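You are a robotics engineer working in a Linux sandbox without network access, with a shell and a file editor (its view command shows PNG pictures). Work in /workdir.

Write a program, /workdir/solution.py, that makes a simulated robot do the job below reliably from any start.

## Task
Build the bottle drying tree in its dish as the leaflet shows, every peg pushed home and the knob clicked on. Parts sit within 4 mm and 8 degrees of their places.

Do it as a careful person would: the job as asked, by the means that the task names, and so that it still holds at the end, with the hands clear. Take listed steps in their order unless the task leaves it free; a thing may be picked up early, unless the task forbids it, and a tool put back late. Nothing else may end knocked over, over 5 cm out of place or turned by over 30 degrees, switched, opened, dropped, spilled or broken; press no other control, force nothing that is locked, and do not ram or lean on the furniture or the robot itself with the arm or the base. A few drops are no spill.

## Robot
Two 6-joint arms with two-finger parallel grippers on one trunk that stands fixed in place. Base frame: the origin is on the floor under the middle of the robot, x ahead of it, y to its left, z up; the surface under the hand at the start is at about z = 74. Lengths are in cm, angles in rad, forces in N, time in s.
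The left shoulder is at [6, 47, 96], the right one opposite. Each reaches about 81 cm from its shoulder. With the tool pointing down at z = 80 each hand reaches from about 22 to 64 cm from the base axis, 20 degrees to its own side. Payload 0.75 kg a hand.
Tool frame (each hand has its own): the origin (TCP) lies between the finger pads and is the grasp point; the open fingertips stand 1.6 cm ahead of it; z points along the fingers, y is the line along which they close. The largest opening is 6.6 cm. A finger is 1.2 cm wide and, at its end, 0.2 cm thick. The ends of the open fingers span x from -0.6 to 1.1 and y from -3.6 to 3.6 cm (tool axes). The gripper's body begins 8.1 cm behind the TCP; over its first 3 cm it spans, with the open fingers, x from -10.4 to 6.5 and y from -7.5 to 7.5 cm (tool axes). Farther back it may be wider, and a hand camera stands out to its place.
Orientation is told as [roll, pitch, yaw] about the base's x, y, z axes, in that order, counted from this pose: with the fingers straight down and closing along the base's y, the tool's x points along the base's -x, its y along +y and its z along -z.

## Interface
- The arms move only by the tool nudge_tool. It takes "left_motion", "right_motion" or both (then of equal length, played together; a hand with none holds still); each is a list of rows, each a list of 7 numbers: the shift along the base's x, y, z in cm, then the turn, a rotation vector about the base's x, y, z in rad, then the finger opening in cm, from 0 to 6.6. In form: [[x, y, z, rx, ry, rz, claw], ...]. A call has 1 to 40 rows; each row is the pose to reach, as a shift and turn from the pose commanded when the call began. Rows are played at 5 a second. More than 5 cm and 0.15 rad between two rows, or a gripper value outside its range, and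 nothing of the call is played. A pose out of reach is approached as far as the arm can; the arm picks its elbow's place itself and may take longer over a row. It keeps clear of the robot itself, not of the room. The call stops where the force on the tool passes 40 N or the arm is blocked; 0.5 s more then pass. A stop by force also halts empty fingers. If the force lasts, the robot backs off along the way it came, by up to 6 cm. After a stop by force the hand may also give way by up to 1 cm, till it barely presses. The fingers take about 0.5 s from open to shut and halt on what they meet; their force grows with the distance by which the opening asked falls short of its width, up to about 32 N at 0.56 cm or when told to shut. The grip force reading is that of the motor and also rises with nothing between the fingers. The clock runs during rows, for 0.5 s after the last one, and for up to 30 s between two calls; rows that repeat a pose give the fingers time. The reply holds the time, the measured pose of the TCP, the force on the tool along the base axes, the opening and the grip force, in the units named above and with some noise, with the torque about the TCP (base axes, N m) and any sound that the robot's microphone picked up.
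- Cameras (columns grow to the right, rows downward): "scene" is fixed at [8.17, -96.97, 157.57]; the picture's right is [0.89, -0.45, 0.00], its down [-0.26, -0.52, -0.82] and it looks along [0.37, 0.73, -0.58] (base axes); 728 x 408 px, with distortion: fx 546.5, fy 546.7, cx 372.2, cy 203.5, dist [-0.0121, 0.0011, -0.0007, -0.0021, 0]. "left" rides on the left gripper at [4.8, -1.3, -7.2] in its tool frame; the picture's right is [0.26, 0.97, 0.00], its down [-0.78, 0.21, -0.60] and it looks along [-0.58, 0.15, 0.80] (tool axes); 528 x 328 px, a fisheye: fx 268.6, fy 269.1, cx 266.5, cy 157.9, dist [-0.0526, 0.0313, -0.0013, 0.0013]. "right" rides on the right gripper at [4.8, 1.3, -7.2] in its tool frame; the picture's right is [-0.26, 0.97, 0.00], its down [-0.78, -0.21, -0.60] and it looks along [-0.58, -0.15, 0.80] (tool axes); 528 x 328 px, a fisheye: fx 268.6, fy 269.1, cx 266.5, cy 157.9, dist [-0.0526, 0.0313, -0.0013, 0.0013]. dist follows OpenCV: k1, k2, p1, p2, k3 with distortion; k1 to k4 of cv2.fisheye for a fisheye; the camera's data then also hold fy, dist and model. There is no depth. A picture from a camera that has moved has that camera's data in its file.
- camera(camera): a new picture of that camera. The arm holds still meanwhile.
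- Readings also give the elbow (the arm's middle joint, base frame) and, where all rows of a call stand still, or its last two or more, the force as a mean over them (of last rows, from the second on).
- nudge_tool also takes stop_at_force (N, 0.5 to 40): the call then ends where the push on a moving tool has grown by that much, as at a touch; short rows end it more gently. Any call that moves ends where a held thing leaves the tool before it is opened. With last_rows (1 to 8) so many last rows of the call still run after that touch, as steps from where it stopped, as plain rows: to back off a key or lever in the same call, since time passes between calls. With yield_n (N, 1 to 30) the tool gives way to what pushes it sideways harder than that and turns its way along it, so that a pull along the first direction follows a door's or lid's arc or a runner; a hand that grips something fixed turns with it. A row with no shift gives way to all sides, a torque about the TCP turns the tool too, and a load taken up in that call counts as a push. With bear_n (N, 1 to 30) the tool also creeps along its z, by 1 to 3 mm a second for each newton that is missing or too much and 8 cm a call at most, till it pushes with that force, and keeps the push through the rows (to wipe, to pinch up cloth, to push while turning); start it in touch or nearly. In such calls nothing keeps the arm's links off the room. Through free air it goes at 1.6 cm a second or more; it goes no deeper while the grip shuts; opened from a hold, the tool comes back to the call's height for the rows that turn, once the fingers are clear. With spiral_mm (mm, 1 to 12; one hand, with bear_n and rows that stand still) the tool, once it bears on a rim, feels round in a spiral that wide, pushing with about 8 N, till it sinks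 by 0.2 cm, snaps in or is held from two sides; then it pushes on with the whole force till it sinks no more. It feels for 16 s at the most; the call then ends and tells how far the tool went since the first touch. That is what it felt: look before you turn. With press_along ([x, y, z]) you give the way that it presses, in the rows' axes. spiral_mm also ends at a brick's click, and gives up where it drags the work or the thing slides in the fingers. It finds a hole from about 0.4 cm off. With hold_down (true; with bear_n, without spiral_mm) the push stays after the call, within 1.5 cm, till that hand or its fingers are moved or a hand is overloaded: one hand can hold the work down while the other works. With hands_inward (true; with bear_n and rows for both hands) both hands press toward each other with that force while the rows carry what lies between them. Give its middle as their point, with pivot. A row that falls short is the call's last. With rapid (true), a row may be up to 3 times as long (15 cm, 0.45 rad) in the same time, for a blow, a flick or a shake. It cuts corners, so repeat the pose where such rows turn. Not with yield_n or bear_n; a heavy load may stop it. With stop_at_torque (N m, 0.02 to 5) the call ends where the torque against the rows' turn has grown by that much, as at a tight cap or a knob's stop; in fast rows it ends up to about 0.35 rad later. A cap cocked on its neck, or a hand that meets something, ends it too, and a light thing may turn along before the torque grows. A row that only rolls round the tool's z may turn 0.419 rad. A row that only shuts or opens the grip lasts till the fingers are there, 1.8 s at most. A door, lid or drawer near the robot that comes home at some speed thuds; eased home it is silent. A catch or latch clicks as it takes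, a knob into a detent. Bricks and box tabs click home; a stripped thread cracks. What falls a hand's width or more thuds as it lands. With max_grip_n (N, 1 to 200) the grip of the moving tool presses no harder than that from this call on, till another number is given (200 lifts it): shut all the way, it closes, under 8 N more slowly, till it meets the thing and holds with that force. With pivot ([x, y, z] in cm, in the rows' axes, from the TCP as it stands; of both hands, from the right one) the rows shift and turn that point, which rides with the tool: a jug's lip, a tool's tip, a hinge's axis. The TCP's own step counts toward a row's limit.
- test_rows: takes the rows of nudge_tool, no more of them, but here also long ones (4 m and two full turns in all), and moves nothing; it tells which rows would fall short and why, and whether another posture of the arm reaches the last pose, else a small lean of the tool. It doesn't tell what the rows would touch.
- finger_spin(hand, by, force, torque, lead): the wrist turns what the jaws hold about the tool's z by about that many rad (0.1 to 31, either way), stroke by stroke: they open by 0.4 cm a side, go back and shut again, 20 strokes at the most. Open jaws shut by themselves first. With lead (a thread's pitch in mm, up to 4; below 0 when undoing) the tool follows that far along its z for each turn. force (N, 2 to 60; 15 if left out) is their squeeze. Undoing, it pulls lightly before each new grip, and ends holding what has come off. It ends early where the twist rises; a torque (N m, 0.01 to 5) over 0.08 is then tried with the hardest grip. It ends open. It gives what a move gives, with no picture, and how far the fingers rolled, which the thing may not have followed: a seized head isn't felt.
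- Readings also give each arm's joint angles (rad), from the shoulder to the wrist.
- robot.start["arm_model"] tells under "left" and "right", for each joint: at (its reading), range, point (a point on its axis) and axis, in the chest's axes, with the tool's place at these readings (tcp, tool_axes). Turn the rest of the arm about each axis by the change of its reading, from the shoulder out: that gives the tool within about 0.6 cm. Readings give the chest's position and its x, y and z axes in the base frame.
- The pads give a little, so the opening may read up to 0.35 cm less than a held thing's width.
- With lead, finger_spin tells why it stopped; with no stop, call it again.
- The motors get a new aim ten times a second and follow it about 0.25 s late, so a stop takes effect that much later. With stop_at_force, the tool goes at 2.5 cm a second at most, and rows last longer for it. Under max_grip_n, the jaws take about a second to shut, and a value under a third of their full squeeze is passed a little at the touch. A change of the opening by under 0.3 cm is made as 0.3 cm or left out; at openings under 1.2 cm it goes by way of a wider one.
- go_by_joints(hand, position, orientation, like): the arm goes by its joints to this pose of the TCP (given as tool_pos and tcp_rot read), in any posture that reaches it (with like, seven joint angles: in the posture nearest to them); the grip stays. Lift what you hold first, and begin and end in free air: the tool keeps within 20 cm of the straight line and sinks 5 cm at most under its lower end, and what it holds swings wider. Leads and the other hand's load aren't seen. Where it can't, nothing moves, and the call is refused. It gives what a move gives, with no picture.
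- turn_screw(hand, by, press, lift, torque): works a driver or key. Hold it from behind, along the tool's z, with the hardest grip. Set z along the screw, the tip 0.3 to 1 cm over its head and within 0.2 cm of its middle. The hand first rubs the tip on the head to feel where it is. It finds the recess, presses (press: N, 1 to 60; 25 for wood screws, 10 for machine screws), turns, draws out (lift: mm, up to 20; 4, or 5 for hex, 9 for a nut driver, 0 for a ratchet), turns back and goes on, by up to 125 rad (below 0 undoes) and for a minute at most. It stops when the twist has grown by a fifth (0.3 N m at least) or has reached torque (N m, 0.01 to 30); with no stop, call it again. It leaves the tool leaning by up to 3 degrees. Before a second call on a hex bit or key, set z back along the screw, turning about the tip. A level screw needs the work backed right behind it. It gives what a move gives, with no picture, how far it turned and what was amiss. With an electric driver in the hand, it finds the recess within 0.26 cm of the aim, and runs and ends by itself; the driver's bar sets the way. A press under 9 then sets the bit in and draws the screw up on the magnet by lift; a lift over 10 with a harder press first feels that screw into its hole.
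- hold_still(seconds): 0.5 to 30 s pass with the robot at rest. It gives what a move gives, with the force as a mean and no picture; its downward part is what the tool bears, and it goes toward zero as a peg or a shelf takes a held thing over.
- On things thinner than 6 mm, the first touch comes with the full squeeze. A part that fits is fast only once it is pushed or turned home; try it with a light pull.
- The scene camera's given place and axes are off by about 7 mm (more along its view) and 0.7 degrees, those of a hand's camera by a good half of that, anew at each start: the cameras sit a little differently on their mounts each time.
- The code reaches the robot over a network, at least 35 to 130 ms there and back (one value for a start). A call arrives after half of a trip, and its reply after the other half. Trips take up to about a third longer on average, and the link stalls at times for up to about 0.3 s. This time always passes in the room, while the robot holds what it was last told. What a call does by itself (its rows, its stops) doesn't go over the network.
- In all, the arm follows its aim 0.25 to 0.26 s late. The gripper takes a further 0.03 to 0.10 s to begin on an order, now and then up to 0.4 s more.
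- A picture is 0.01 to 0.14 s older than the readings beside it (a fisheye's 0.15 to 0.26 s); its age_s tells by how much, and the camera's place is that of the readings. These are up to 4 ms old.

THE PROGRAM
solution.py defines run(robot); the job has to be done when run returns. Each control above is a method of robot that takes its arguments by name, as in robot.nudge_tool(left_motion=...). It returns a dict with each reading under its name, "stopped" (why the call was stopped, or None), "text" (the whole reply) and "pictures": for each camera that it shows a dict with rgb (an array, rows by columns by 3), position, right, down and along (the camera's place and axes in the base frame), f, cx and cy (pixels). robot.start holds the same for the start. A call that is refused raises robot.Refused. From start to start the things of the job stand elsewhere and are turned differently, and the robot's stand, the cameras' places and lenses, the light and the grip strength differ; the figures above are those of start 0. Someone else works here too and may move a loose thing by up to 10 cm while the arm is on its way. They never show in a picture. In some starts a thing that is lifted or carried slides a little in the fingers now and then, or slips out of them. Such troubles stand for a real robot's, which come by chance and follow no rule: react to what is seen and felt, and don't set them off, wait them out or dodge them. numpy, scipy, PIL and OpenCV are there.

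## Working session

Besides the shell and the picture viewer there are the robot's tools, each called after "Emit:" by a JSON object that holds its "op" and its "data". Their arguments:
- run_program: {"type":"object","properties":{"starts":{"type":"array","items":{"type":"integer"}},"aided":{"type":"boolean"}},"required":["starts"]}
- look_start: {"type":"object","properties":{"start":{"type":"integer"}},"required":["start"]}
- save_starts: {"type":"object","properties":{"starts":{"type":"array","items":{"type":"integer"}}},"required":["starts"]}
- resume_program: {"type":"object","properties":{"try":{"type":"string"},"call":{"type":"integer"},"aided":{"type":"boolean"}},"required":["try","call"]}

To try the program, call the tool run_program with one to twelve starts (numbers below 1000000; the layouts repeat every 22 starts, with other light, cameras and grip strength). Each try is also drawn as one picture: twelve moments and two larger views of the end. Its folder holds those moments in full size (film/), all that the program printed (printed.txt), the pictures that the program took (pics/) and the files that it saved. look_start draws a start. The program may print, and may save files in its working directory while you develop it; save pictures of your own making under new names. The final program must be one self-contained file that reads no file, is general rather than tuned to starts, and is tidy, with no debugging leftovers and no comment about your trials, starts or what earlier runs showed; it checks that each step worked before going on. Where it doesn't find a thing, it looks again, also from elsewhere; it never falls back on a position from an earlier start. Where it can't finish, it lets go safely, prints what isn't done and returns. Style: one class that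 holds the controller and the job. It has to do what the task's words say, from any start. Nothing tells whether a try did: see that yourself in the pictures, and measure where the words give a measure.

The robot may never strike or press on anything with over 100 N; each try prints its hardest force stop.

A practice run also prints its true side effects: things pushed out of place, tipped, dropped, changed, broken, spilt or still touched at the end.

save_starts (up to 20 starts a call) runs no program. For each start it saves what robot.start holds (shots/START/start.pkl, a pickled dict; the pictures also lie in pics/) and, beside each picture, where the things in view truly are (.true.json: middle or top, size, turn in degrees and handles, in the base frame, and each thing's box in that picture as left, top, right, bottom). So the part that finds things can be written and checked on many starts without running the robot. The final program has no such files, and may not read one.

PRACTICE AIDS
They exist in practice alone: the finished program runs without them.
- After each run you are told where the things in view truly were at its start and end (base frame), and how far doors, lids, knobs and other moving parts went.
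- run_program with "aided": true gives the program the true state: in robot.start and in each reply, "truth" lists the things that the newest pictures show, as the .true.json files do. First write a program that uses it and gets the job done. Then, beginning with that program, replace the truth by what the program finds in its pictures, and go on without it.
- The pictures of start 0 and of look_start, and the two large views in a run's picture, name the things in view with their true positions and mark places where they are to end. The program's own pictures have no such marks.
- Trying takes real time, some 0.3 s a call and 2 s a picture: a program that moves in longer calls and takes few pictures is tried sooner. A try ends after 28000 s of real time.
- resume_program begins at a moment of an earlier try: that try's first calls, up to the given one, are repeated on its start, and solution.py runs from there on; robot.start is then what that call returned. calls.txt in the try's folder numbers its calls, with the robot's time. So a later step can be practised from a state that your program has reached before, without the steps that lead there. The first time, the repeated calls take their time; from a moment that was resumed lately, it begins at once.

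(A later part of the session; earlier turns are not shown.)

```bash
cd /workdir; cat src/10_arms.py src/15_room.py
```

```text
def rests(kind):
    """The poses in which a part may have come to rest with its middle over the origin."""
    frames, (middle, radius) = [], BOUNDS[kind]
    for tilt in TILTS[kind]:
        rotation = about_y(tilt) @ about_z(QUARTER / 2 * (kind == "hub"))
        lowest = (BALLS[kind][:, :3] @ rotation[2] - BALLS[kind][:, 3]).min()
        frame = pose(rotation, [-middle * np.sin(tilt), 0, -lowest])
        yaws = np.linspace(0, 2 * np.pi, int(11 * radius * np.sin(tilt)) + 1, endpoint=False)
        frames += [pose(about_z(yaw)) @ frame for yaw in yaws]
    return frames


class Trouble(Exception):
    """A step that did not work."""


class TreeBuilder:
    """Controls both arms, keeps track of the parts, and does the job."""

    def __init__(self, robot):
        self.robot = robot
        self.reading = robot.start
        self.clicked = False
        self.arms = {hand: self.new_arm(hand, 21 * k) for k, hand in enumerate(HANDS)}
        kinds = [kind for kind, entry in KIT.items() for _ in range(entry.count)]
        self.parts = [self.new_part(kind, 42 + 6 * k) for k, kind in enumerate(kinds)]
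        self.dish = self.parts[0]
        self.built = []
        self.site = None
        self.lag = 0.0
        self.barred = 0
        self.idle = 0
        spread = np.r_[0.012, 0.015, 0.02, 0.035, 0.035, 0.035, [WOBBLE] * 6, [0.006] * 3, [0.4] * 3, 0.3, 0.3, 0.5]
        self.doubt = np.diag(np.r_[spread, spread, np.zeros(6 * len(kinds))] ** 2)

    def new_arm(self, hand, slot):
        """errors: joint offsets, their passing wobble, the camera's turn and shift, the base's shift."""
        start = self.robot.start
        shoulder = np.add(start["chest position"], start["arm_model"][hand]["point"][1])
        tool = self.read_pose(hand)
        return Record(name=hand, slot=slot, shoulder=shoulder, sign=JOINT_SIGN[hand], aim=tool,
                      mount=inverse(tool) @ self.given_camera(start["pictures"][hand]), errors=np.zeros(21),
                      seen_at=None, pads_seen=[], knows_fingers=False, calibrated=False, trim=np.zeros(6),
                      opening=OPEN, load=None, way_out=None)

    @staticmethod
    def new_part(kind, slot):
        """state: missing, glimpsed (from one place), loose, held or built. astray: it may have fallen over."""
        return Record(slot=slot, kind=kind, state="missing", frame=np.eye(4), seen_from=None, misses=0, sought=False,
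                      astray=kind == "cup", rack=kind == "peg", keyed=kind == "hub", parent=None, seat=None,
                      proud=0.0, pressings=0)

    def other(self, arm):
        return self.arms["left" if arm.name == "right" else "right"]

    # ---------------------------------------------------------------- kinematics

    @staticmethod
    def chain(arm, q):
        """The tool's pose, and each joint's axis and a point on it."""
        waist = about_z(arm.sign * q[0])
        upper = waist @ about_y(q[1])
        fore = upper @ about_y(q[2])
        roll = fore @ about_z(arm.sign * q[3])
        hand = roll @ about_y(q[4])
        elbow = arm.shoulder + upper @ UPPER_ARM
        wrist = elbow + FOREARM * fore[:, 2]
        tool = pose(hand @ about_z(arm.sign * q[5]), wrist + HAND_LENGTH * hand[:, 2])
        axes = np.array([arm.sign * UP, waist[:, 1], waist[:, 1], arm.sign * fore[:, 2], roll[:, 1],
                         arm.sign * hand[:, 2]])
        return tool, axes, np.array([arm.shoulder, arm.shoulder, elbow, wrist, wrist, wrist])

    def jacobian(self, arm, q, point=None):
        """Turn and shift of a point of the tool for each joint's motion."""
        tool, axes, pivots = self.chain(arm, q)
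        point = tool[:3, 3] if point is None else point
        return np.vstack([axes.T, np.cross(axes, point - pivots).T])

    @staticmethod
    def solve(arm, tool):
        """Joint angles for a pose, elbow up; a pose beyond reach gives the stretched arm."""
        wrist = tool[:3, 3] - HAND_LENGTH * tool[:3, 2] - arm.shoulder
        upper, kink = np.linalg.norm(UPPER_ARM), np.arctan2(UPPER_ARM[0], UPPER_ARM[2])
        bend = np.arccos(np.clip((wrist @ wrist - upper ** 2 - FOREARM ** 2) / (2 * upper * FOREARM), -1, 1))
        waist = np.arctan2(wrist[1], wrist[0])
        lift = (np.arctan2(np.hypot(*wrist[:2]), wrist[2]) - kink
                - np.arctan2(FOREARM * np.sin(bend), upper + FOREARM * np.cos(bend)))
        rest = (about_z(waist) @ about_y(lift + bend + kink)).T @ tool[:3, :3]
        return np.array([arm.sign * waist, lift, bend + kink, arm.sign * np.arctan2(rest[1, 2], rest[0, 2]),
                         np.arccos(np.clip(rest[2, 2], -1, 1)), arm.sign * np.arctan2(rest[2, 1], -rest[2, 0])])

    def joints_for(self, arm, tool):
        """The joint readings at which the tool truly has this pose."""
        return self.solve(arm, shifted(tool, -arm.errors[18:])) - arm.errors[:6] - arm.errors[6:12]

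    def true_tool(self, arm, q):
        return shifted(self.chain(arm, q + arm.errors[:6] + arm.errors[6:12])[0], arm.errors[18:])

    def read_pose(self, hand):
        angles = Rotation.from_euler("xyz", self.reading[hand + "_tcp_rot"]).as_matrix()
        return pose(angles @ FINGERS_DOWN, self.reading[hand + "_tool_pos"])

    def joints(self, arm):
        return self.solve(arm, self.read_pose(arm.name))

    def tool(self, arm):
        return self.true_tool(arm, self.joints(arm))

    def width(self, arm):
        return self.reading[arm.name + "_width"]

    # ---------------------------------------------------------------- motion

    def note(self, reply):
        """Keeps the newest readings, and whether the knob was last heard to go on or to come off."""
        self.reading, heard = reply, str(reply.get("heard"))
        self.clicked = (self.clicked or "snap" in heard or "click" in heard) and "pop" not in heard

    def play(self, paths, **options):
        """Plays joint aims, given for each hand's name, as rows. False if the call was cut short."""
        count = max(len(path) for path in paths.values())
        for first in range(0, count, 40):
            rows, aims = {}, {}
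            for hand, path in paths.items():
                arm, rows[hand + "_motion"] = self.arms[hand], []
                for k in range(first, min(count, first + 40)):
                    aims[hand] = self.chain(arm, path[min(k, len(path) - 1)])[0]
                    twist = twist_between(arm.aim, aims[hand]).tolist()
                    rows[hand + "_motion"].append(twist[3:] + twist[:3] + [float(arm.opening)])
            self.note(self.robot.nudge_tool(**rows, **options))
            for hand in paths:
                self.arms[hand].aim = aims[hand]
            if self.reading["stopped"] or "out of reach" in self.reading["text"]:
                for hand in paths:
                    self.take_aim(self.arms[hand])
                return False
        return True

    def take_aim(self, arm):
        """Makes the commanded pose known by sending the arm to where it is."""
        q = self.joints(arm)
        arm.aim = self.chain(arm, self.aim_for(arm, q))[0]
        angles = Rotation.from_matrix(arm.aim[:3, :3] @ FINGERS_DOWN).as_euler("xyz")
        try:
            self.note(self.robot.go_by_joints(hand=arm.name, position=arm.aim[:3, 3].tolist(),
                                              orientation=angles.tolist(), like=np.insert(q, 2, 0).tolist()))
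        except self.robot.Refused:
            arm.aim = self.read_pose(arm.name)

    def aimed(self, arm):
        return self.solve(arm, arm.aim)

    def between(self, arm, start, end, pace):
        """Joint aims from start to end, the start left out, with rows of at most pace cm."""
        count = int(abs(end - start).max() / 0.15) + 1
        while True:
            path = [start + (end - start) * k / count for k in range(count + 1)]
            tools = [self.chain(arm, q)[0] for q in path]
            twists = np.array([twist_between(a, b) for a, b in zip(tools, tools[1:])])
            excess = max(np.linalg.norm(twists[:, :3], axis=1).max() * 28,
                         np.linalg.norm(twists[:, 3:], axis=1).max()) / pace
            if excess <= 1:
                return path[1:]
            count = max(count + 1, int(count * excess))

    def perform(self, paths):
        """Plays joint aims and checks that the arms got through with what they hold."""
        complete = self.play(paths)
        for arm in self.arms.values():
            if arm.load and self.width(arm) < KIT[arm.load.part.kind].width / 2:
                self.lose(arm)
                raise Trouble("a part slipped out of the fingers")
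        if not complete:
            raise Trouble("an arm was stopped on its way")

    def through(self, aims, pace=3.5):
        """Moves through joint aims, given for each hand's name."""
        paths = {}
        for hand, stations in aims.items():
            path = [self.aimed(self.arms[hand])]
            for q in stations:
                path += self.between(self.arms[hand], path[-1], q, pace)
            paths[hand] = path[1:] + path[-1:]
        self.perform(paths)

    def aim_for(self, arm, q, push=NO_PUSH):
        """The aim that holds the soft joints at q against their weight, with the tool pushing by a force."""
        tool, axes, pivots = self.chain(arm, q)
        weight = np.cross(axes, (tool[:3, 3] + pivots[3]) / 2 - pivots)[:, 2]
        return q + SAG * weight + arm.trim + np.cross(axes, tool[:3, 3] - pivots) @ push / STIFFNESS

    def leading(self, arm, tools):
        """Aims for closely spaced true poses; each joint's aim leads it by its friction."""
        q, aims = self.joints(arm), []
        stations = [self.joints_for(arm, tool) for tool in tools]
        ways = np.clip((self.aimed(arm) - self.aim_for(arm, q)) / DEAD_BAND, -1, 1)
        for previous, q in zip([q] + stations, stations):
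            ways = np.clip(ways + (q - previous) / 0.004, -1, 1)
            aims.append(self.aim_for(arm, q) + DEAD_BAND * ways)
        return aims

    def slide(self, goals, step=1.0):
        """Moves tools along straight lines; goals are pairs of an arm and a true pose."""
        aims = {}
        for arm, goal in goals:
            start = self.tool(arm)
            twist = twist_between(start, goal)
            count = int(max(np.linalg.norm(twist[3:]), 25 * np.linalg.norm(twist[:3])) / step) + 1
            aims[arm.name] = self.leading(arm, [nudged(start, twist * k / count) for k in range(1, count + 1)])
        self.through(aims)

    def shake(self, moves, sizes=TREMBLE):
        """Makes short moves (arm, true pose, push) with the aims trembling, which frees the joints of friction."""
        shares = np.minimum(np.arange(1, len(sizes) + 1) / (0.6 * len(sizes)), 1)
        paths = {}
        for arm, goal, push in moves:
            start, end = self.aimed(arm), self.aim_for(arm, self.joints_for(arm, goal), push)
            paths[arm.name] = [start + (end - start) * share + DITHER * size for share, size in zip(shares, sizes)]
        self.perform(paths)

    def inch(self, goals):
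        """Makes a short step in free air, and trims the aims so that the next step like it is more exact."""
        self.shake([(arm, goal, NO_PUSH) for arm, goal in goals])
        for arm, goal in goals:
            arm.trim = np.clip(arm.trim + TRIM_GAIN * (self.joints_for(arm, goal) - self.joints(arm)), -0.03, 0.03)

    def relax(self, arms):
        """Ends a push without pulling."""
        self.shake([(arm, self.tool(arm), NO_PUSH) for arm in arms], np.zeros(6))

    def grip(self, arms, opening):
        for arm in arms:
            arm.opening = opening
        self.play({arm.name: [self.aimed(arm)] * 2 for arm in arms})

    # ---------------------------------------------------------------- room

    def those(self, kind=None, *states):
        return [part for part in self.parts if kind in (None, part.kind) and part.state in states]

    def unfound(self):
        return [part for part in self.those(None, "missing", "glimpsed") if part.kind != "holder"]

    def lying(self, kind):
        return [part for part in self.those(kind, "loose") if tilt_of(part.frame) > LYING]

    def in_hand(self, arm):
        """The held part's pose in the tool's frame."""
        return self.true_mount(arm) @ arm.load.frame

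    def place_of(self, part):
        for arm in self.arms.values():
            if arm.load and arm.load.part is part:
                return self.tool(arm) @ self.in_hand(arm)
        return part.frame

    def obstacles(self, skip=(), motion=STILL):
        """The balls of all standing parts, after a motion of the tree."""
        balls = [np.zeros((0, 4))]
        for part in self.those(None, "glimpsed", "loose", "built"):
            frame = motion @ part.frame if part.state == "built" or part is self.dish else part.frame
            if part not in skip:
                balls += [placed(frame, BALLS[kind]) for kind in [part.kind] + ["holder"] * part.rack]
        return np.vstack(balls)

    def arm_balls(self, arm, q, opening, laden=False):
        tool, _, pivots = self.chain(arm, q + arm.errors[:6])
        finger = FINGER_BALLS + [0, opening / 2, 0, 0]
        balls = [finger, finger * [1, -1, 1, 1], BODY_BALLS]
        if laden and arm.load:
            balls.append(placed(self.in_hand(arm), BALLS[arm.load.part.kind]))
        forearm = np.c_[np.linspace(pivots[3], pivots[2], 6), np.full(6, 3.8)]
        return np.vstack([placed(tool, np.vstack(balls)), forearm]) + [*arm.errors[18:], 0]

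    def headroom(self, balls, floor=BOARD):
        """The least distance of balls from the floor, the leaflet and the robot's platform."""
        x, _, z, radius = balls.T
        leaflet = (self.leaflet_foot() - x) * np.cos(LEAFLET_SLANT) + (z - BOARD) * np.sin(LEAFLET_SLANT)
        beyond = balls[:, [0, 2]] - PLATFORM
        platform = np.linalg.norm(np.maximum(beyond, 0), axis=1) + np.minimum(beyond.max(1), 0)
        return (np.min([z - floor, leaflet, platform], 0) - radius).min()

    @staticmethod
    def strain(q):
        """Grows as the joints near their limits or the arm its full stretch."""
        margin = np.minimum(q - JOINT_LOW, JOINT_HIGH - q)
        return np.inf if margin.min() < 0 else (np.maximum(1 - margin / 0.45, 0) ** 2).sum() * 2

    def effort(self, arm, tools, opening, obstacles, least=0.25, floor=BOARD):
        """How awkward and how cramped the worst of these poses is; infinite if one cannot be taken."""
        joints = [self.joints_for(arm, tool) for tool in tools]
        strain = max(map(self.strain, joints))
        if strain == np.inf:
            return np.inf
        balls = np.vstack([self.arm_balls(arm, q, opening) for q in joints])
        gap = min(gap_between(balls, obstacles), self.headroom(balls, floor))
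        if balls[:, 0].min() < PLATFORM[0] + 8:
            as_read = Record(**{**vars(arm), "errors": np.zeros(21)})
            gap = min([gap] + [self.headroom(self.arm_balls(as_read, q, opening), 0) for q in joints])
        return np.inf if gap < least else strain + 2 * max(1 - (gap - least) / 1.5, 0) ** 2

    def safe_floor(self):
        """Hands keep above the tallest part while there is one whose place is not known."""
        return BOARD + (PEG_LENGTH if self.unfound() else 0)

    def parking(self, arm):
        return pose(hand_turn(0.3 * arm.sign), (28, -35 * arm.sign, 100))

    def route(self, arm, goal):
        """Joint angles that lead clear of everything to a pose, or None."""
        other = self.other(arm)
        theirs = self.arm_balls(other, self.joints(other), self.width(other), True) + [0, 0, 0, 1]
        obstacles, floor = np.vstack([self.obstacles(), theirs]), self.safe_floor()
        opening = max(arm.opening, self.width(arm))

        def gaps(q):
            balls = self.arm_balls(arm, q, opening, True)
            return np.array([gap_between(balls, obstacles), self.headroom(balls), (balls[:, 2] - balls[:, 3]).min() - floor])

        def moved(q, twist):
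            return np.clip(self.joints_for(arm, nudged(self.true_tool(arm, q), twist)), JOINT_LOW, JOINT_HIGH)

        def lifted(q, height):
            inward = unit((arm.shoulder - self.true_tool(arm, q)[:3, 3]) * [1, 1, 0])
            return moved(q, np.r_[0, 0, 0, height * (UP + 0.3 * inward)])

        start, end = self.joints(arm), self.joints_for(arm, goal)
        ends = [(self.true_tool(arm, q)[:3, 3], gaps(q) - 0.3) for q in (start, end)]

        def free(q, margin):
            """Each gap has to reach the margin, but may narrow towards an end that is cramped itself."""
            place, widening = self.true_tool(arm, q)[:3, 3], margin / np.array([12, 12, 3])
            needs = [least + widening * np.linalg.norm(place - point) for point, least in ends]
            return all(gaps(q) > np.minimum(np.minimum(*needs), margin))

        def passable(stations, margin):
            return all(free(q, margin) for a, b in zip(stations, stations[1:]) for q in self.between(arm, a, b, 1.5))

        detours = [[]] + [[lifted((start + end) / 2, height)] for height in (5, 10)]
        detours += [[lifted(start, a), lifted(end, b)]
                    for a, b in ((4, 4), (10, 4), (4, 10), (10, 10), (16, 5), (5, 16), (18, 18))]
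        for detour in detours:
            if passable([start, *detour, end], 1.8):
                return [*detour, end]
        chance, paths = np.random.default_rng(0), ([[start]], [[end]])
        for k in range(600):
            own, theirs, margin = paths[k % 2], paths[1 - k % 2], max(1.8 - k / 300, 0.6)
            path = own[chance.integers(len(own))]
            path = path + [moved(path[-1], chance.normal([0, 0, 0, -1, 0, 3], [0.12] * 3 + [3] * 3))]
            if passable(path[-2:], margin):
                own.append(path)
                rest = theirs[chance.integers(len(theirs))]
                if passable([path[-1], rest[-1]], margin):
                    return (path + rest[::-1])[::1 - 2 * (k % 2)][1:]
        return None

    def travel(self, arm, goal):
        """Moves to a pose through free air; the other arm, if it is idle, makes room there and on the way."""
        other = self.other(arm)
        room = gap_between(self.arm_balls(arm, self.joints_for(arm, goal), OPEN, True),
                           self.arm_balls(other, self.joints(other), OPEN, True))
        if other.way_out is not None:
            stations = self.route(arm, goal) if room > 0 else None
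        else:
            stations = self.route(arm, goal) if room > 9 else None
        if stations is None and other.way_out is None:
            aside = self.route(other, self.parking(other))
            if aside:
                self.through({other.name: [self.aim_for(other, q) for q in aside]})
                stations = self.route(arm, goal)
        if stations is None:
            raise Trouble("there is no free way for the arm")
        arm.trim *= np.exp(-abs(stations[-1] - self.joints(arm)).max())
        ways = np.clip((stations[-1] - [self.joints(arm), *stations][-2]) / 0.02, -1, 1)
        aims = [self.aim_for(arm, q) for q in stations]
        self.through({arm.name: aims[:-1] + [aims[-1] + DEAD_BAND * ways] * 2})

    def bearing(self, arm, point):
        return np.arctan2(*(point - arm.shoulder)[1::-1])

    def vantage(self, arm, target, swing, lean, distance, avoid):
        """A pose near the wanted one from which the hand's camera sees a place, or None."""
        obstacles, floor, best = np.vstack([self.obstacles(), *avoid]), self.safe_floor(), (np.inf, None)
        changes = sorted((abs(a) + 1.5 * abs(b) + 1.2 * c, a, b, c) for a in (0, 0.3, -0.3, 0.7, -0.7, 1.3, -1.3)
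                         for b in (0, 0.2, -0.2, 0.45, -0.45) for c in (0, 0.3, 0.7, 1.2))
        for cost, a, b, c in changes:
            if cost >= best[0]:
                break
            rotation = hand_turn(self.bearing(arm, target) + swing + a, min(lean + b, 1.15))
            tool = pose(rotation, target - rotation @ GAZE * distance * (1 + c))
            cost += 0.5 * self.effort(arm, [tool], OPEN, obstacles, 2.0, floor)
            if cost < best[0]:
                best = (cost, tool)
        return best[1]
```

```bash
cd /workdir; cat src/20_eyes.py
```

```text
    # ---------------------------------------------------------------- pictures

    @staticmethod
    def given_camera(picture):
        u, _, v = np.linalg.svd(np.column_stack([picture["right"], picture["down"], picture["along"]]))
        return pose(u @ v, picture["position"])

    @staticmethod
    def true_mount(arm):
        return nudged(arm.mount, arm.errors[12:18])

    def camera(self, view):
        return self.true_tool(view.arm, view.q) @ self.true_mount(view.arm)

    @staticmethod
    def pixels(view, points):
        """Where points in the camera's frame show in the fisheye picture."""
        lens, k = view.lens, view.lens["dist"]
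        radius = np.hypot(points[..., 0], points[..., 1]) + 1e-9
        angle = np.arctan2(radius, points[..., 2])
        square = np.minimum(angle, 1.4) ** 2
        scale = angle * (1 + square * (k[0] + square * (k[1] + square * (k[2] + square * k[3])))) / radius
        return points[..., :2] * scale[..., None] * [lens["f"], lens["fy"]] + [lens["cx"], lens["cy"]]

    @staticmethod
    def sample(image, places):
        places = np.asarray(places, np.float32)
        return cv2.remap(image, places, None, cv2.INTER_LINEAR, borderMode=cv2.BORDER_CONSTANT)

    def look(self, arm):
        picture = self.robot.camera(camera=arm.name)["pictures"][arm.name]
        return self.new_view(arm, picture, self.width(arm))

    def new_view(self, arm, picture, width):
        """A picture with its edge and colour maps."""
        q = self.solve(arm, self.given_camera(picture) @ inverse(arm.mount))
        if arm.seen_at is not None:
            keep = np.exp(-0.05 - abs(q - arm.seen_at) / 0.15)
            slots = np.arange(arm.slot + 6, arm.slot + 12)
            arm.errors[6:12] *= keep
            self.doubt[slots] *= keep[:, None]
            self.doubt[:, slots] *= keep
            self.doubt[slots, slots] += (1 - keep ** 2) * WOBBLE ** 2
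        arm.seen_at = q
        image = cv2.GaussianBlur(picture["rgb"].astype(np.float32), (0, 0), 0.6)
        logs = np.log(image + 12)
        gx, gy = (cv2.Sobel(logs, -1, *order, scale=1 / 8) for order in ((1, 0), (0, 1)))
        xx, xy, yy = (gx * gx).sum(2), (gx * gy).sum(2), (gy * gy).sum(2)
        slant = cv2.GaussianBlur(np.dstack([xx - yy, 2 * xy]) / (xx + yy + 0.006)[..., None], (0, 0), 0.8)
        red, green, blue = np.moveaxis(logs, 2, 0)
        colour = {"red": np.clip((red - 2 * green + blue - 0.15) / 0.25, 0, 1),
                  "teal": np.clip((green - red - 0.05) / 0.2, 0, 1), "pale": blue,
                  "cream": np.clip((green - red + 0.3) / 0.1, 0, 1) * np.clip((image[..., 1] - 55) / 35, 0, 1)}
        light = cv2.GaussianBlur((picture["rgb"].astype(np.float32) / 255) ** GAMMA, (0, 0), 0.6)
        view = Record(arm=arm, q=q, lens=picture, width=width, image=image, light=light, slant=slant, colour=colour)
        view.clear = self.clear_of_fingers(view)
        return view

    @staticmethod
    def finger_lines(width):
        """Points on the three straight sides of each finger's outline, and their tangents."""
        points, tangents = [], []
        for side in (-1, 1):
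            y = width / 2
            for a, b, count in (([-1.98, y + 0.485, -3.38], [-0.2, y, 1.62], 20),
                                ([-0.2, y, 1.62], [0.78, y, 1.62], 10),
                                ([0.78, y + 0.19, 1.62], [1.375, y + 1.505, -1.38], 20)):
                a, b = np.multiply(a, [1, side, 1]), np.multiply(b, [1, side, 1])
                points.append(a + np.linspace(0.1, 0.9, count)[:, None] * (b - a))
                tangents.append(np.tile(side * unit(b - a), (count, 1)))
        return np.vstack(points), np.vstack(tangents)

    def clear_of_fingers(self, view, sides=(-1, 1)):
        clear = np.zeros(view.image.shape[:2], np.uint8)
        clear[3:-3, 3:-3] = 1
        tip = [(-0.2, 0, 1.62), (0.78, 0, 1.62), (0.78, 0.19, 1.62)]
        root = [(-1.98, 0.48, -3.4), (1.8, 0.48, -3.4), (1.65, 2.1, -2.7)]
        heel = [(-3.2, 0.8, -7), (2.2, 0.6, -7), (1.7, 3.6, -3), (-1.7, 4.2, -3.2), (2.2, 4.6, -5), (-2, 4.6, -7)]
        share = np.linspace(0, 1, 5)[:, None, None, None]
        for side in sides:
            for corners in (tip + root, root + heel):
                corners = (np.array(corners) + [0, view.width / 2, 0]) * [1, side, 1]
                points = (corners[:, None] * share + corners[None] * (1 - share)).reshape(-1, 3)
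                outline = self.pixels(view, carry(inverse(self.true_mount(view.arm)), points))
                cv2.fillConvexPoly(clear, cv2.convexHull(np.round(outline).astype(np.int32)), 0)
        return cv2.erode(clear, np.ones((7, 7), np.uint8)).astype(np.float32)

    def normals(self, view, points, tangents):
        places = self.pixels(view, points)
        along = self.pixels(view, points + 0.02 * tangents) - places
        length = np.linalg.norm(along, axis=1) + 1e-9
        return places, np.c_[-along[:, 1], along[:, 0]] / length[:, None], length / 0.02

    def nearest_edges(self, view, places, normals, reach):
        """For each place, the offset along its normal of the likeliest edge, and that edge's strength."""
        offsets = np.arange(-reach - 1, reach + 1.01, 0.5)
        lines = places[:, None] + normals[:, None] * offsets[:, None]
        along = np.c_[-normals[:, 1], normals[:, 0]][:, None]
        profile = sum(self.sample(view.light, lines + k * along) for k in (-1, 0, 1)) / 3
        profile *= 255 / GAMMA * (profile.mean(1, keepdims=True) + 0.002) ** (1 / GAMMA - 1)
        slope = np.linalg.norm(profile[:, 2:] - profile[:, :-2], axis=2)
        middle, offsets = slope[:, 1:-1], offsets[2:-2]
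        merit = np.sqrt(middle) * (middle >= slope[:, 2:]) * (middle > slope[:, :-2]) * np.exp(-(offsets / reach) ** 2)
        best, rows = merit.argmax(1), np.arange(len(places))
        a, b, c = (slope[rows, best + k] for k in range(3))
        return offsets[best] + 0.25 * (a - c) / np.minimum(a - 2 * b + c, -1e-6), b * (merit.max(1) > 0)

    def align(self, view, outline, frame, spread, reaches, guess=np.zeros(6)):
        """Fits a model's edges to the picture.

        outline(frame) gives the visible edge points and tangents in the model's own frame, frame is the
        model's expected pose in the camera's frame and spread the covariance of that. Returns the twist
        that fits, its information, and the share of points that lie on an edge.
        """
        twist, prior = np.array(guess, float), np.linalg.inv(spread)
        for reach in reaches:
            trial = nudged(frame, twist)
            points, tangents = outline(trial)
            if len(points) < 12:
                return None
            places, normals, _ = self.normals(view, carry(trial, points), tangents @ trial[:3, :3].T)
            offsets, strength = self.nearest_edges(view, places, normals, reach)
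            targets = places + normals * offsets[:, None]
            for _ in range(3):
                trial = nudged(frame, twist)
                seen = carry(trial, points)
                places = self.pixels(view, seen)
                misses = ((targets - places) * normals).sum(1)
                slope = np.stack([((self.pixels(view, seen + 1e-3 * e) - places) * normals).sum(1) * 1e3
                                  for e in np.eye(3)], 1)
                slope = np.c_[np.cross(seen - trial[:3, 3], slope), slope]
                weights = np.clip((strength - 3) / 12, 0, 1) / (1 + (3 * misses / reach) ** 2) / (0.4 * reach) ** 2
                information = slope.T @ (slope * weights[:, None])
                evidence = slope.T @ (weights * misses) + information @ twist
                twist = np.linalg.solve(information + prior, evidence)
        return Record(twist=twist, information=information, evidence=evidence, points=points, count=len(points),
                      share=np.mean((abs(misses) < 1.0) & (strength > 5)), surprise=twist @ prior @ twist)

    def absorb(self, slope, fit, noise):
        """Kalman update of the arms' errors and the parts' poses from one fit."""
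        linked = self.doubt @ slope.T
        gain = linked @ np.linalg.inv(np.eye(6) + fit.information @ (slope @ linked + noise))
        change = gain @ fit.evidence
        self.doubt -= gain @ fit.information @ linked.T
        self.doubt = (self.doubt + self.doubt.T) / 2
        for arm in self.arms.values():
            arm.errors += change[arm.slot:arm.slot + 21]
        for part in self.parts:
            part.frame = nudged(part.frame, change[part.slot:part.slot + 6])

    def find_fingers(self, view):
        """Learns from the outline of the open fingers how the camera sits on the hand; two views have to agree."""
        arm = view.arm
        points, tangents = self.finger_lines(view.width)
        frame = inverse(self.true_mount(arm))
        seen = carry(frame, points)
        _, normals, _ = self.normals(view, seen, tangents @ frame[:3, :3].T)
        axis = np.arange(-1.3, 1.31, 0.08)
        shifts = np.stack(np.meshgrid(axis, axis, axis[::2]), -1).reshape(-1, 3)
        places = self.pixels(view, seen + shifts[:, None])
        grey = np.log(view.image.sum(2) + 30)
        contrast = np.clip(self.sample(grey, places - 2.5 * normals) - self.sample(grey, places + 2.5 * normals),
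                           -1.2, 1.2).sum(1)
        slope = np.zeros((6, len(self.doubt)))
        slope[:, arm.slot + 12:arm.slot + 18] = -both(frame[:3, :3]) @ lever(-self.true_mount(arm)[:3, 3])
        noise = np.diag(np.repeat([0.002, 0.03], 3) ** 2)
        fit = self.align(view, lambda _: (points, tangents), frame, slope @ self.doubt @ slope.T + noise,
                         (5, 4, 3, 2, 2), np.r_[0, 0, 0, shifts[contrast.argmax()]])
        if fit.share < 0.88:
            return False
        arm.pads_seen.append(carry(nudged(frame, fit.twist), PAD))
        if not any(np.linalg.norm(pad - arm.pads_seen[-1]) < 0.12 for pad in arm.pads_seen[:-1]):
            return False
        self.absorb(slope, fit, noise)
        view.clear = self.clear_of_fingers(view)
        return True

    # ---------------------------------------------------------------- parts

    def forget(self, part, shift=3.0, yaw=1.0):
        """Drops all that ties a part's pose to earlier pictures; it rests on the board or beside it."""
        lean, height = {"peg": (0.02, 0.03), "dish": (0.003, 0.03)}.get(part.kind, (0.003, 0.6))
        if tilt_of(part.frame) > 0.1:
            lean, height = 0.12, 0.6
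        own = slice(part.slot, part.slot + 6)
        self.doubt[own] = 0
        self.doubt[:, own] = 0
        self.doubt[own, own] = np.diag(np.square([lean, lean, 0.001, 0, 0, height]))
        self.loosen(part, shift, yaw)

    def loosen(self, part, shift, yaw):
        """Allows for a loose part having been moved; what is built on the dish goes along with it."""
        own = part.slot + np.arange(2, 5)
        self.doubt[own, own] += np.square([yaw if part.keyed else 0.2 * yaw * (tilt_of(part.frame) > 0.1), shift, shift])
        if part is self.dish:
            for member in self.built:
                self.attach(member, member.parent, raised(member.seat, member.proud), PLAY[member.kind])

    def attach(self, part, parent, seat, play):
        """Ties a part's pose to that of another, but for some play about and along its own axes."""
        part.frame = parent.frame @ seat
        link, axes = lever(part.frame[:3, 3] - parent.frame[:3, 3]), both(part.frame[:3, :3])
        own, theirs = slice(part.slot, part.slot + 6), slice(parent.slot, parent.slot + 6)
        self.doubt[own] = link @ self.doubt[theirs]
        self.doubt[:, own] = self.doubt[:, theirs] @ link.T
        self.doubt[own, own] += axes @ np.diag(np.square(play)) @ axes.T

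    @staticmethod
    def solids(part):
        return SHAPES[part.kind][:None if part.keyed else 1] + SHAPES["holder"] * part.rack

    def outliner(self, view, part, solids=None):
        """The function that gives the visible edges of a part's solids for a pose in the camera's frame."""
        to_camera, other = inverse(self.camera(view)), self.other(view.arm)
        blockers = [(blocker, to_camera @ self.place_of(blocker))
                    for blocker in self.those(None, "loose", "held", "built") if blocker is not part]
        balls = placed(to_camera, self.arm_balls(other, self.joints(other), self.width(other)))

        def outline(frame):
            eye = inverse(frame)[:3, 3]
            step = np.clip(np.linalg.norm(eye - UP * BOUNDS[part.kind][0]) / 100, 0.1, 0.3)
            points, tangents = map(np.vstack, zip(*(edges(solid, eye, step) for solid in solids or self.solids(part))))
            seen = carry(frame, points)
            ranges = np.linalg.norm(seen, axis=1)[:, None]
            rays = seen / ranges
            places, _, stretch = self.normals(view, seen, tangents @ frame[:3, :3].T)
            shown = (self.sample(view.clear, places[None])[0] > 0.99) & (stretch * ranges[:, 0] > 60)
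            shown &= ~shadowed(seen, balls)
            for blocker, place in [(part, frame)] + blockers:
                height, radius = BOUNDS[blocker.kind]
                middle = carry(place, UP * height)
                near = np.flatnonzero(shown & (np.linalg.norm(np.cross(rays, middle), axis=1) < radius))
                if len(near):
                    lengths = np.minimum(ranges[near], np.linalg.norm(middle) + radius) - SIGHT_STEPS
                    sight = carry(inverse(place), rays[near, None] * lengths[..., None])
                    for solid in self.solids(blocker):
                        shown[near] &= ~contains(solid, sight).any(1)
            return points[shown], tangents[shown]

        return outline

    def sweep(self, view, outline, frame, spread, turns, scope=np.inf):
        """The twist, out of these turns with shifts across the picture, that fits best, and its merit."""
        distance = np.linalg.norm(frame[:3, 3])
        across = np.linalg.svd(frame[None, :3, 3])[2][1:]
        flat = across @ spread[3:, 3:] @ across.T + np.eye(2) * (distance / 270) ** 2
        limit = min(3.2 * np.sqrt(np.linalg.eigvalsh(flat)[1]), distance / 5, scope)
        axis = np.arange(0, limit, max(distance / 200, limit / 22))
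        grid = np.stack(np.meshgrid(*[np.r_[-axis[:0:-1], axis]] * 2), -1).reshape(-1, 2)
        surprise = (grid @ np.linalg.inv(flat) * grid).sum(1)
        shifts, surprise = grid[surprise < 12] @ across, surprise[surprise < 12]
        slant, best = view.slant * view.clear[..., None], (np.zeros(6), -np.inf)
        for twist in turns:
            trial = nudged(frame, twist)
            points, tangents = outline(trial)
            if len(points) < 12:
                continue
            seen = carry(trial, points)
            places, normals, _ = self.normals(view, seen, tangents @ trial[:3, :3].T)
            middle = seen.mean(0)
            moved = places + (self.pixels(view, middle + shifts) - self.pixels(view, middle))[:, None]
            wanted = np.c_[normals[:, 0] ** 2 - normals[:, 1] ** 2, 2 * normals[:, 0] * normals[:, 1]]
            merit = (self.sample(slant, moved) * wanted).sum(2).mean(1) - 0.004 * surprise
            if merit.max() > best[1]:
                best = (twist + np.r_[0, 0, 0, shifts[merit.argmax()]], merit.max())
        return best

    def sway(self, arm, q, point):
        """The matrix that tells how a point fixed to an arm's camera turns and shifts with the arm's errors."""
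        tool = self.true_tool(arm, q)
        joints, eye = self.jacobian(arm, q + arm.errors[:6], point), (tool @ self.true_mount(arm))[:3, 3]
        slope = np.zeros((6, len(self.doubt)))
        slope[:, arm.slot:arm.slot + 21] = np.hstack([joints, joints, lever(point - eye) @ both(tool[:3, :3]),
                                                      np.eye(6)[:, 3:]])
        return slope

    def creamy(self, view, frame, points):
        """Whether a part's colour is cream between those of its edges that are above its foot."""
        core = points[points[:, 2] > 1.6] * [0.5, 0.5, 0.9]
        return len(core) > 0 and self.sample(view.colour["cream"], self.pixels(view, carry(frame, core))[None]).mean() > 0.6

    def fit_part(self, view, part, scope=np.inf):
        """Fits a part that stands, or that the other hand holds, near where it is expected.

        None if too little of it would show.
        """
        camera, place, other = self.camera(view), self.place_of(part), self.other(view.arm)
        frame, outline = inverse(camera) @ place, self.outliner(view, part)
        if len(outline(frame)[0]) < 30:
            return None
        noise = np.diag(np.repeat([0.004, 0.001 * np.linalg.norm(frame[:3, 3])], 3) ** 2)
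        noise[3:, 3:] += (0.02 / BOUNDS[part.kind][1] + 0.015 * (part.kind == "peg")) ** 2 * np.outer(frame[:3, 3], frame[:3, 3])
        slope = -self.sway(view.arm, view.q, place[:3, 3])
        if part.state == "held":
            slope += self.sway(other, self.joints(other), place[:3, 3])
            noise += np.diag(np.repeat([0.03, 0.05], 3) ** 2)
        else:
            slope[:, part.slot:part.slot + 6] = np.eye(6)
        slope = both(camera[:3, :3].T) @ slope
        if part.kind != "hub" and (part is not self.dish or self.built):
            slope[:3] -= np.outer(frame[:3, 2], frame[:3, 2] @ slope[:3])
        spread = slope @ self.doubt @ slope.T + noise
        spins = fan(np.sqrt(frame[:3, 2] @ spread[:3, :3] @ frame[:3, 2]) * (part.kind == "hub"), 0.11)
        guess, _ = self.sweep(view, outline, frame, spread, np.outer(spins, np.r_[frame[:3, 2], 0, 0, 0]), scope)
        fit = self.align(view, outline, frame, spread, (5, 3.5, 2.5, 2, 2), guess)
        if fit:
            fit.slope, fit.noise = slope, noise
            fit.share *= COLOUR[part.kind] != "pale" or self.creamy(view, nudged(frame, fit.twist), fit.points)
            fit.share -= 0.1 * (len(spins) > 5 and part.state == "built")
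        return fit

    def track(self, view, part):
        """Updates a part's pose, and the arm's calibration, from a picture. False if it doesn't show."""
        fit = self.fit_part(view, part)
        if not fit or fit.count < 30:
            return False
        if fit.share < (CONVINCING if part.state == "glimpsed" else 0.55) or fit.surprise > 40:
            part.misses += fit.count > 60 and fit.share < 0.45
            return False
        self.absorb(fit.slope, fit, fit.noise)
        part.misses = 0
        return True

    def track_load(self, view):
        """Fits the held part; between the pads it can only shift along them and turn about their normal."""
        load, to_camera = view.arm.load, inverse(self.true_mount(view.arm))
        slope = lever(load.taken[:3, 3] - carry(to_camera, PAD)) @ both(to_camera[:3, :3])
        if load.part.kind == "peg":
            view = Record(**{**vars(view), "clear": self.clear_of_fingers(view, [np.sign(view.arm.mount[1, 3])])})
        outline = self.outliner(view, load.part)
        for slack in (0.1, 0.35, 0.9):
            spread = slope @ np.diag(np.square([0.015, slack / 5, 0.03, slack, 0.08, slack])) @ slope.T
            guess, _ = self.sweep(view, outline, load.taken, spread, np.outer(fan(slack / 5, 0.07), slope[:, 1]))
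            fit = self.align(view, outline, load.taken, spread, (6, 4, 3, 2, 2), guess)
            if fit and fit.share > 0.6 and fit.surprise < 16:
                load.frame = nudged(load.taken, fit.twist)
                if slack > 0.1:
                    load.taken = load.frame
                return True
        return False

    def key_spin(self, view, frame, outline):
        """By how much a square, in a frame as the camera sees it, is spun about its axis; None if it doesn't show."""
        turns = np.outer(np.arange(-QUARTER / 2, QUARTER / 2, 0.03), np.r_[frame[:3, 2], 0, 0, 0])
        twist, merit = self.sweep(view, outline, frame, np.eye(6) * 0.03 ** 2, turns)
        return twist[:3] @ frame[:3, 2] if merit > 0.1 else None

    def likeliest_rest(self, view, part, place):
        """The pose near a place in which a fallen part's edges fit the picture best."""
        camera, outline = self.camera(view), self.outliner(view, part)
        for scope in (4.5, 1.5):
            frames = [shifted(rest, place) for rest in rests(part.kind)]
            fits = [self.sweep(view, outline, inverse(camera) @ frame, 9 * np.eye(6), np.zeros((1, 6)), scope)
                    for frame in frames]
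            frame, (twist, _) = max(zip(frames, fits), key=lambda entry: entry[1][1])
            shift, ray = camera[:3, :3] @ twist[3:], frame[:3, 3] - camera[:3, 3]
            shift -= (ray + shift) * shift[2] / (ray + shift)[2]
            place = place + shift
        return shifted(frame, shift)

    def spot(self, view, kind, looks):
        """Places on the board, best first, where the colours suggest a part of this kind."""
        (levels, gap), colour, camera = looks[kind], COLOUR[kind], self.camera(view)
        cell = 0.3 if colour == "pale" else 0.6
        ground = np.stack(np.meshgrid(np.arange(19, 72, cell), np.arange(-42, 42, cell) + camera[1, 3], [BOARD]), -1)[:, :, 0]
        away = (ground - camera[:3, 3]) * [1, 1, 0]
        away /= np.linalg.norm(away, axis=2, keepdims=True) + 1e-9
        aside = np.cross(UP, away)
        layers = np.dstack([view.colour[colour], view.clear])

        def at(height, radius, angle):
            points = ground + UP * height + radius * (np.cos(angle) * aside + np.sin(angle) * away)
            return np.moveaxis(self.sample(layers, self.pixels(view, carry(inverse(camera), points))), 2, 0)

        merit, shown, count = 0, 0, 0
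        for height, radius in levels:
            for angle in np.arange(0, 6.2, np.pi if len(levels) > 3 else np.pi / 4):
                inside, inside_clear = at(height, radius, angle)
                outside, outside_clear = at(height, levels[0][1] + gap, angle)
                weight = inside_clear * outside_clear
                merit, shown, count = merit + weight * np.clip(inside - outside, -1, 0.8), shown + weight, count + 1
        merit = (merit / np.maximum(shown, 0.7 * count)).astype(np.float32)
        size = 2 * int(2.0 / cell) + 1
        merit = cv2.GaussianBlur(merit, (0, 0), 0.8)
        peaks = (merit == cv2.dilate(merit, np.ones((size, size), np.uint8))) & (merit > 0.33)
        return ground[peaks][np.argsort(-merit[peaks])]
```

```bash
cd /workdir; cat src/25_survey.py
```

```text
    # ---------------------------------------------------------------- finding the parts

    def watch(self, arm):
        """Takes a picture and updates all that it shows; the view's "found" lists the parts that it confirms.

        A peg alone says little about the tree's pose, so the tree's pegs are fitted only after one of its hubs.
        """
        view = self.look(arm)
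        if not arm.knows_fingers and view.width > 5:
            arm.knows_fingers = self.find_fingers(view)
        view.found = [arm.load.part] if arm.load and self.track_load(view) else []
        eye = self.camera(view)[:3, 3]
        near = [(np.linalg.norm(part.frame[:3, 3] - eye), part) for part in self.those(None, "glimpsed", "loose", "built")]
        twigs = self.those("peg", "built")
        for distance, part in sorted(near, key=lambda entry: (entry[1] in twigs, entry[0] / BOUNDS[entry[1].kind][1])):
            if part.kind == "holder" or distance > 30 + 2 * FOOTPRINT[part.kind]:
                continue
            if part in twigs and not any(found in self.built for found in view.found if found.state != "held"):
                continue
            if self.track(view, part):
                view.found.append(part)
                if part.state == "glimpsed" and np.linalg.norm(eye - part.seen_from) > 4:
                    part.state, part.sought, part.astray = "loose", False, False
                if part.state != "built" and not self.plausible(part.kind, part.frame[:3, 3], part):
                    part.state = "missing"
            elif part.misses >= 2 and part.state != "built":
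                part.state = "missing"
            elif part.misses >= 2 and part.kind == "hub":
                part.misses = 0
                self.loosen(self.dish, 0.3, 0.3)
        other = self.other(arm)
        if other.load and other.load.part.kind != "peg" and other.way_out is not None:
            self.track(view, other.load.part)
        self.discover(view)
        return view

    def leaflet_foot(self):
        """The leaflet stands behind the pegs' holders and the dish."""
        holders = sorted(part.frame[0, 3] for part in self.those(None, "loose") if part.rack or part.kind == "holder")
        return max([50.0, self.dish.frame[0, 3] + FOOTPRINT["dish"]] + [x + 8.5 for x in holders[-2:-1]])

    def plausible(self, kind, place, skip=None):
        """Whether a part could be at a place: near the dish, not in another of its kind, nor in the leaflet."""
        twin = any(np.linalg.norm(part.frame[:2, 3] - place[:2]) < FOOTPRINT[kind]
                   for part in self.those(kind, "glimpsed", "loose") if part is not skip)
        ahead, aside, _ = place - self.dish.frame[:3, 3]
        near = ahead < 22 and abs(aside) < 55
        return kind == "dish" or near and not twin and (kind == "peg" or place[0] < self.leaflet_foot() - 1)

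    def vacant(self, kind, place, margin, skip=None):
        return all(np.linalg.norm(part.frame[:2, 3] - place[:2]) > FOOTPRINT[kind] + FOOTPRINT[part.kind] + margin
                   for part in self.those(None, "glimpsed", "loose")
                   if part is not skip and (kind, part.kind) != ("peg", "holder"))

    def discover(self, view):
        """Looks for missing parts in a picture, and for those that are astray also lying down."""
        eye = self.camera(view)[:3, 3]
        for kind in COLOUR if view.arm.calibrated else ["dish"]:
            for place in self.spot(view, kind, STANDING)[:10] if self.those(kind, "missing") else ():
                missing = self.those(kind, "missing")
                if missing and self.vacant(kind, place, -1.0) and self.plausible(kind, place):
                    part = min(missing, key=lambda part: np.linalg.norm(part.frame[:3, 3] - place))
                    self.try_place(view, part, pose(about_z(heading(part.frame)), place))
            for part in [part for part in self.those(kind, "missing") if part.astray and kind in FALLEN][:1]:
                places = self.spot(view, kind, FALLEN)
                hidden = shadowed(places + UP - eye, self.obstacles() - [*eye, -0.3])
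                part.rack = False
                for place in [place for place in places[~hidden]
                              if np.linalg.norm(place - eye) < 36 and place[0] < self.leaflet_foot()][:3]:
                    if part.state == "missing" and self.plausible(kind, place):
                        self.try_place(view, part, self.likeliest_rest(view, part, place))

    def try_place(self, view, part, frame):
        """Takes a missing part as glimpsed if its edges show near a pose."""
        before, part.frame, camera = part.frame, frame, self.camera(view)
        part.keyed = part.kind == "hub" or part is self.dish and bool(self.built)
        self.forget(part)
        fit = self.fit_part(view, part, 1.2 + FOOTPRINT[part.kind] / 4)
        if fit and fit.count >= 30 and fit.share > CONVINCING and fit.surprise < 20:
            place = frame[:3, 3] + camera[:3, :3] @ fit.twist[3:]
            if tilt_of(frame) > LYING or self.vacant(part.kind, place, -0.5):
                self.absorb(fit.slope, fit, fit.noise * 16)
                self.loosen(part, 0.1, 1.0)
                part.state, part.misses, part.seen_from = "glimpsed", 0, camera[:3, 3]
                return
        part.frame = before
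        self.loosen(part, 0, 0)

    def inspect(self, arm, target, swing=0.0, lean=0.3, distance=14.0, avoid=()):
        """Goes and looks at a place, keeping clear of some more balls. None if the arm cannot get to a vantage."""
        tool = self.vantage(arm, np.asarray(target, float), swing * arm.sign, lean, distance, avoid)
        if tool is None:
            return None
        if not arm.load:
            arm.opening = OPEN
        try:
            self.travel(arm, tool)
        except Trouble:
            return None
        return self.watch(arm)

    def expect(self, arms, parts):
        """Looks from where the arms are and makes sure that one of these parts is in its place."""
        root = self.dish if parts[0] in self.built else parts[0]
        for _ in range(2):
            if [part for arm in arms for part in self.watch(arm).found if part in parts]:
                return
            self.loosen(root, 0.8, 0.3)
        root.state = "missing"
        raise Trouble(f"the {parts[0].kind} is not where it was")

    def calibrate(self, arm):
        """Learns an arm's errors by looking at the dish from several sides."""
        self.travel(self.other(arm), self.parking(self.other(arm)))
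        sightings = 0
        for k, (swing, lean, distance) in enumerate(CIRCUIT * 3):
            target = DISH_GUESSES[k % len(DISH_GUESSES)] if self.dish.state == "missing" else self.dish.frame[:2, 3]
            view = self.inspect(arm, [*target, BOARD + 2], swing, lean, distance)
            sightings += bool(view and self.dish in view.found)
            arm.calibrated = sightings >= 2
            if sightings >= 3 and arm.knows_fingers:
                return
        raise Trouble("the dish is not to be seen")

    def nearest_arm(self, place):
        return min(self.arms.values(), key=lambda arm: np.linalg.norm(place[:2] - arm.shoulder[:2]) + 15 * bool(arm.load))

    def confirm(self, part):
        """Has a closer look at a part that was glimpsed."""
        for swing in (0.0, 0.5, -0.4):
            target = carry(part.frame, 3 * UP)
            if part.state == "glimpsed":
                self.inspect(self.nearest_arm(target), target, swing)
        if part.state == "glimpsed":
            part.state = "missing"

    def search(self):
        """Looks over the board, first where missing parts were last; what is still missing then counts as astray."""
        spots = [np.array([x, y, BOARD + 3]) for x, y in BOARD_SPOTS]
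        last = [part.frame[:3, 3] for part in self.unfound() if part.seen_from is not None]
        spots = sorted(spots, key=lambda spot: cdist([spot], last).min()) if last else spots
        spots = [place + 3 * UP for place in last[:2]] + spots
        for part in self.unfound():
            part.sought = True
        for k in range(3 * len(spots)):
            if self.those(None, "glimpsed"):
                self.confirm(self.those(None, "glimpsed")[0])
            elif self.unfound() and spots:
                target = spots.pop(0)
                self.inspect(self.nearest_arm(target), target, (0, 0.5, -0.4)[k % 3], 0.3, 19)
        for part in self.unfound():
            part.sought, part.astray = part.astray, True

    def wake(self):
        """Learns what the first pictures tell of the hands, and takes over the arms."""
        for arm in self.arms.values():
            view = self.new_view(arm, self.robot.start["pictures"][arm.name], self.width(arm))
            arm.knows_fingers = self.find_fingers(view)
            self.take_aim(arm)

    def key_dish(self):
        """Finds which way the dish's post faces; two views have to agree."""
        dish, earlier = self.dish, []
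        for swing in (0.0, 0.6, -0.5, 0.3, -0.9, 0.9):
            view = self.inspect(self.nearest_arm(dish.frame[:3, 3]), dish.frame[:3, 3] + 3 * UP, swing, 0.1, 8)
            if not view or dish not in view.found:
                continue
            spin = self.key_spin(view, inverse(self.camera(view)) @ dish.frame, self.outliner(view, dish, SHAPES["dish"][1:]))
            if spin is None:
                continue
            if any(abs(wrapped(spin - other, QUARTER)) < 0.1 for other in earlier):
                dish.frame, dish.keyed = spun(dish.frame, spin), True
                self.loosen(dish, 0, 0.06)
                self.track(view, dish)
                return
            earlier.append(spin)
        raise Trouble("the dish's post is not to be made out")

    def showings(self, arm):
        """Pairs of poses, best first, in which one hand shows the cup's underside to the other's camera."""
        other, obstacles, found = self.other(arm), self.obstacles(), []
        for place, yaw, lean in product(SHOW_PLACES, (1.0, 1.4), (1.2, 1.5)):
            rotation = hand_turn(yaw * arm.sign, lean)
            tool = pose(rotation, place - rotation @ self.in_hand(arm)[:3, 3])
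            cost = self.effort(arm, [tool], 0, obstacles, 4.5)
            if cost == np.inf:
                continue
            shown = np.vstack([obstacles, self.arm_balls(arm, self.joints_for(arm, tool), 1, True)])
            for its_yaw, its_lean in product((1.2, 1.6), (0.9, 1.2, 1.5)):
                rotation = hand_turn(its_yaw * other.sign, its_lean)
                eye = pose(rotation, place - rotation @ [-4, 0, 5])
                slant = np.arccos((eye @ other.mount)[:3, 2] @ (tool @ self.in_hand(arm))[:3, 2])
                found.append((cost + self.effort(other, [eye], OPEN, shown, 1.5) + 4 * slant ** 2, tool, eye))
        return [entry[1:] for entry in sorted(found, key=lambda entry: entry[0]) if entry[0] < np.inf]

    def key_cup(self, arm):
        """Finds which way the square hole under the held cup faces; two views have to agree."""
        other, cup, earlier = self.other(arm), arm.load.part, []
        other.opening = OPEN
        for tool, eye in self.showings(arm)[:5]:
            self.travel(arm, tool)
            self.watch(arm)
            arm.way_out = tool
            self.travel(other, eye)
            view = self.look(other)
            frame, outline = inverse(self.camera(view)) @ self.place_of(cup), self.outliner(view, cup)
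            spread = np.diag(np.repeat([0.03, 0.6], 3) ** 2)
            guess, _ = self.sweep(view, outline, frame, spread, np.zeros((1, 6)))
            fit = self.align(view, outline, frame, spread, (5, 3.5, 2.5, 2, 2), guess)
            spin = self.key_spin(view, nudged(frame, fit.twist), hole_edges) if fit and fit.share > 0.4 else None
            if spin is None:
                continue
            agreeing = [angle for angle in earlier if abs(wrapped(spin - angle, QUARTER)) < 0.15]
            if agreeing:
                spin -= wrapped(spin - agreeing[0], QUARTER) / 2
                arm.load.frame, arm.load.taken = spun(arm.load.frame, spin), spun(arm.load.taken, spin)
                cup.keyed = True
                self.travel(other, self.parking(other))
                return
            earlier.append(spin)
        raise Trouble("the hole under the cup is not to be made out")
```

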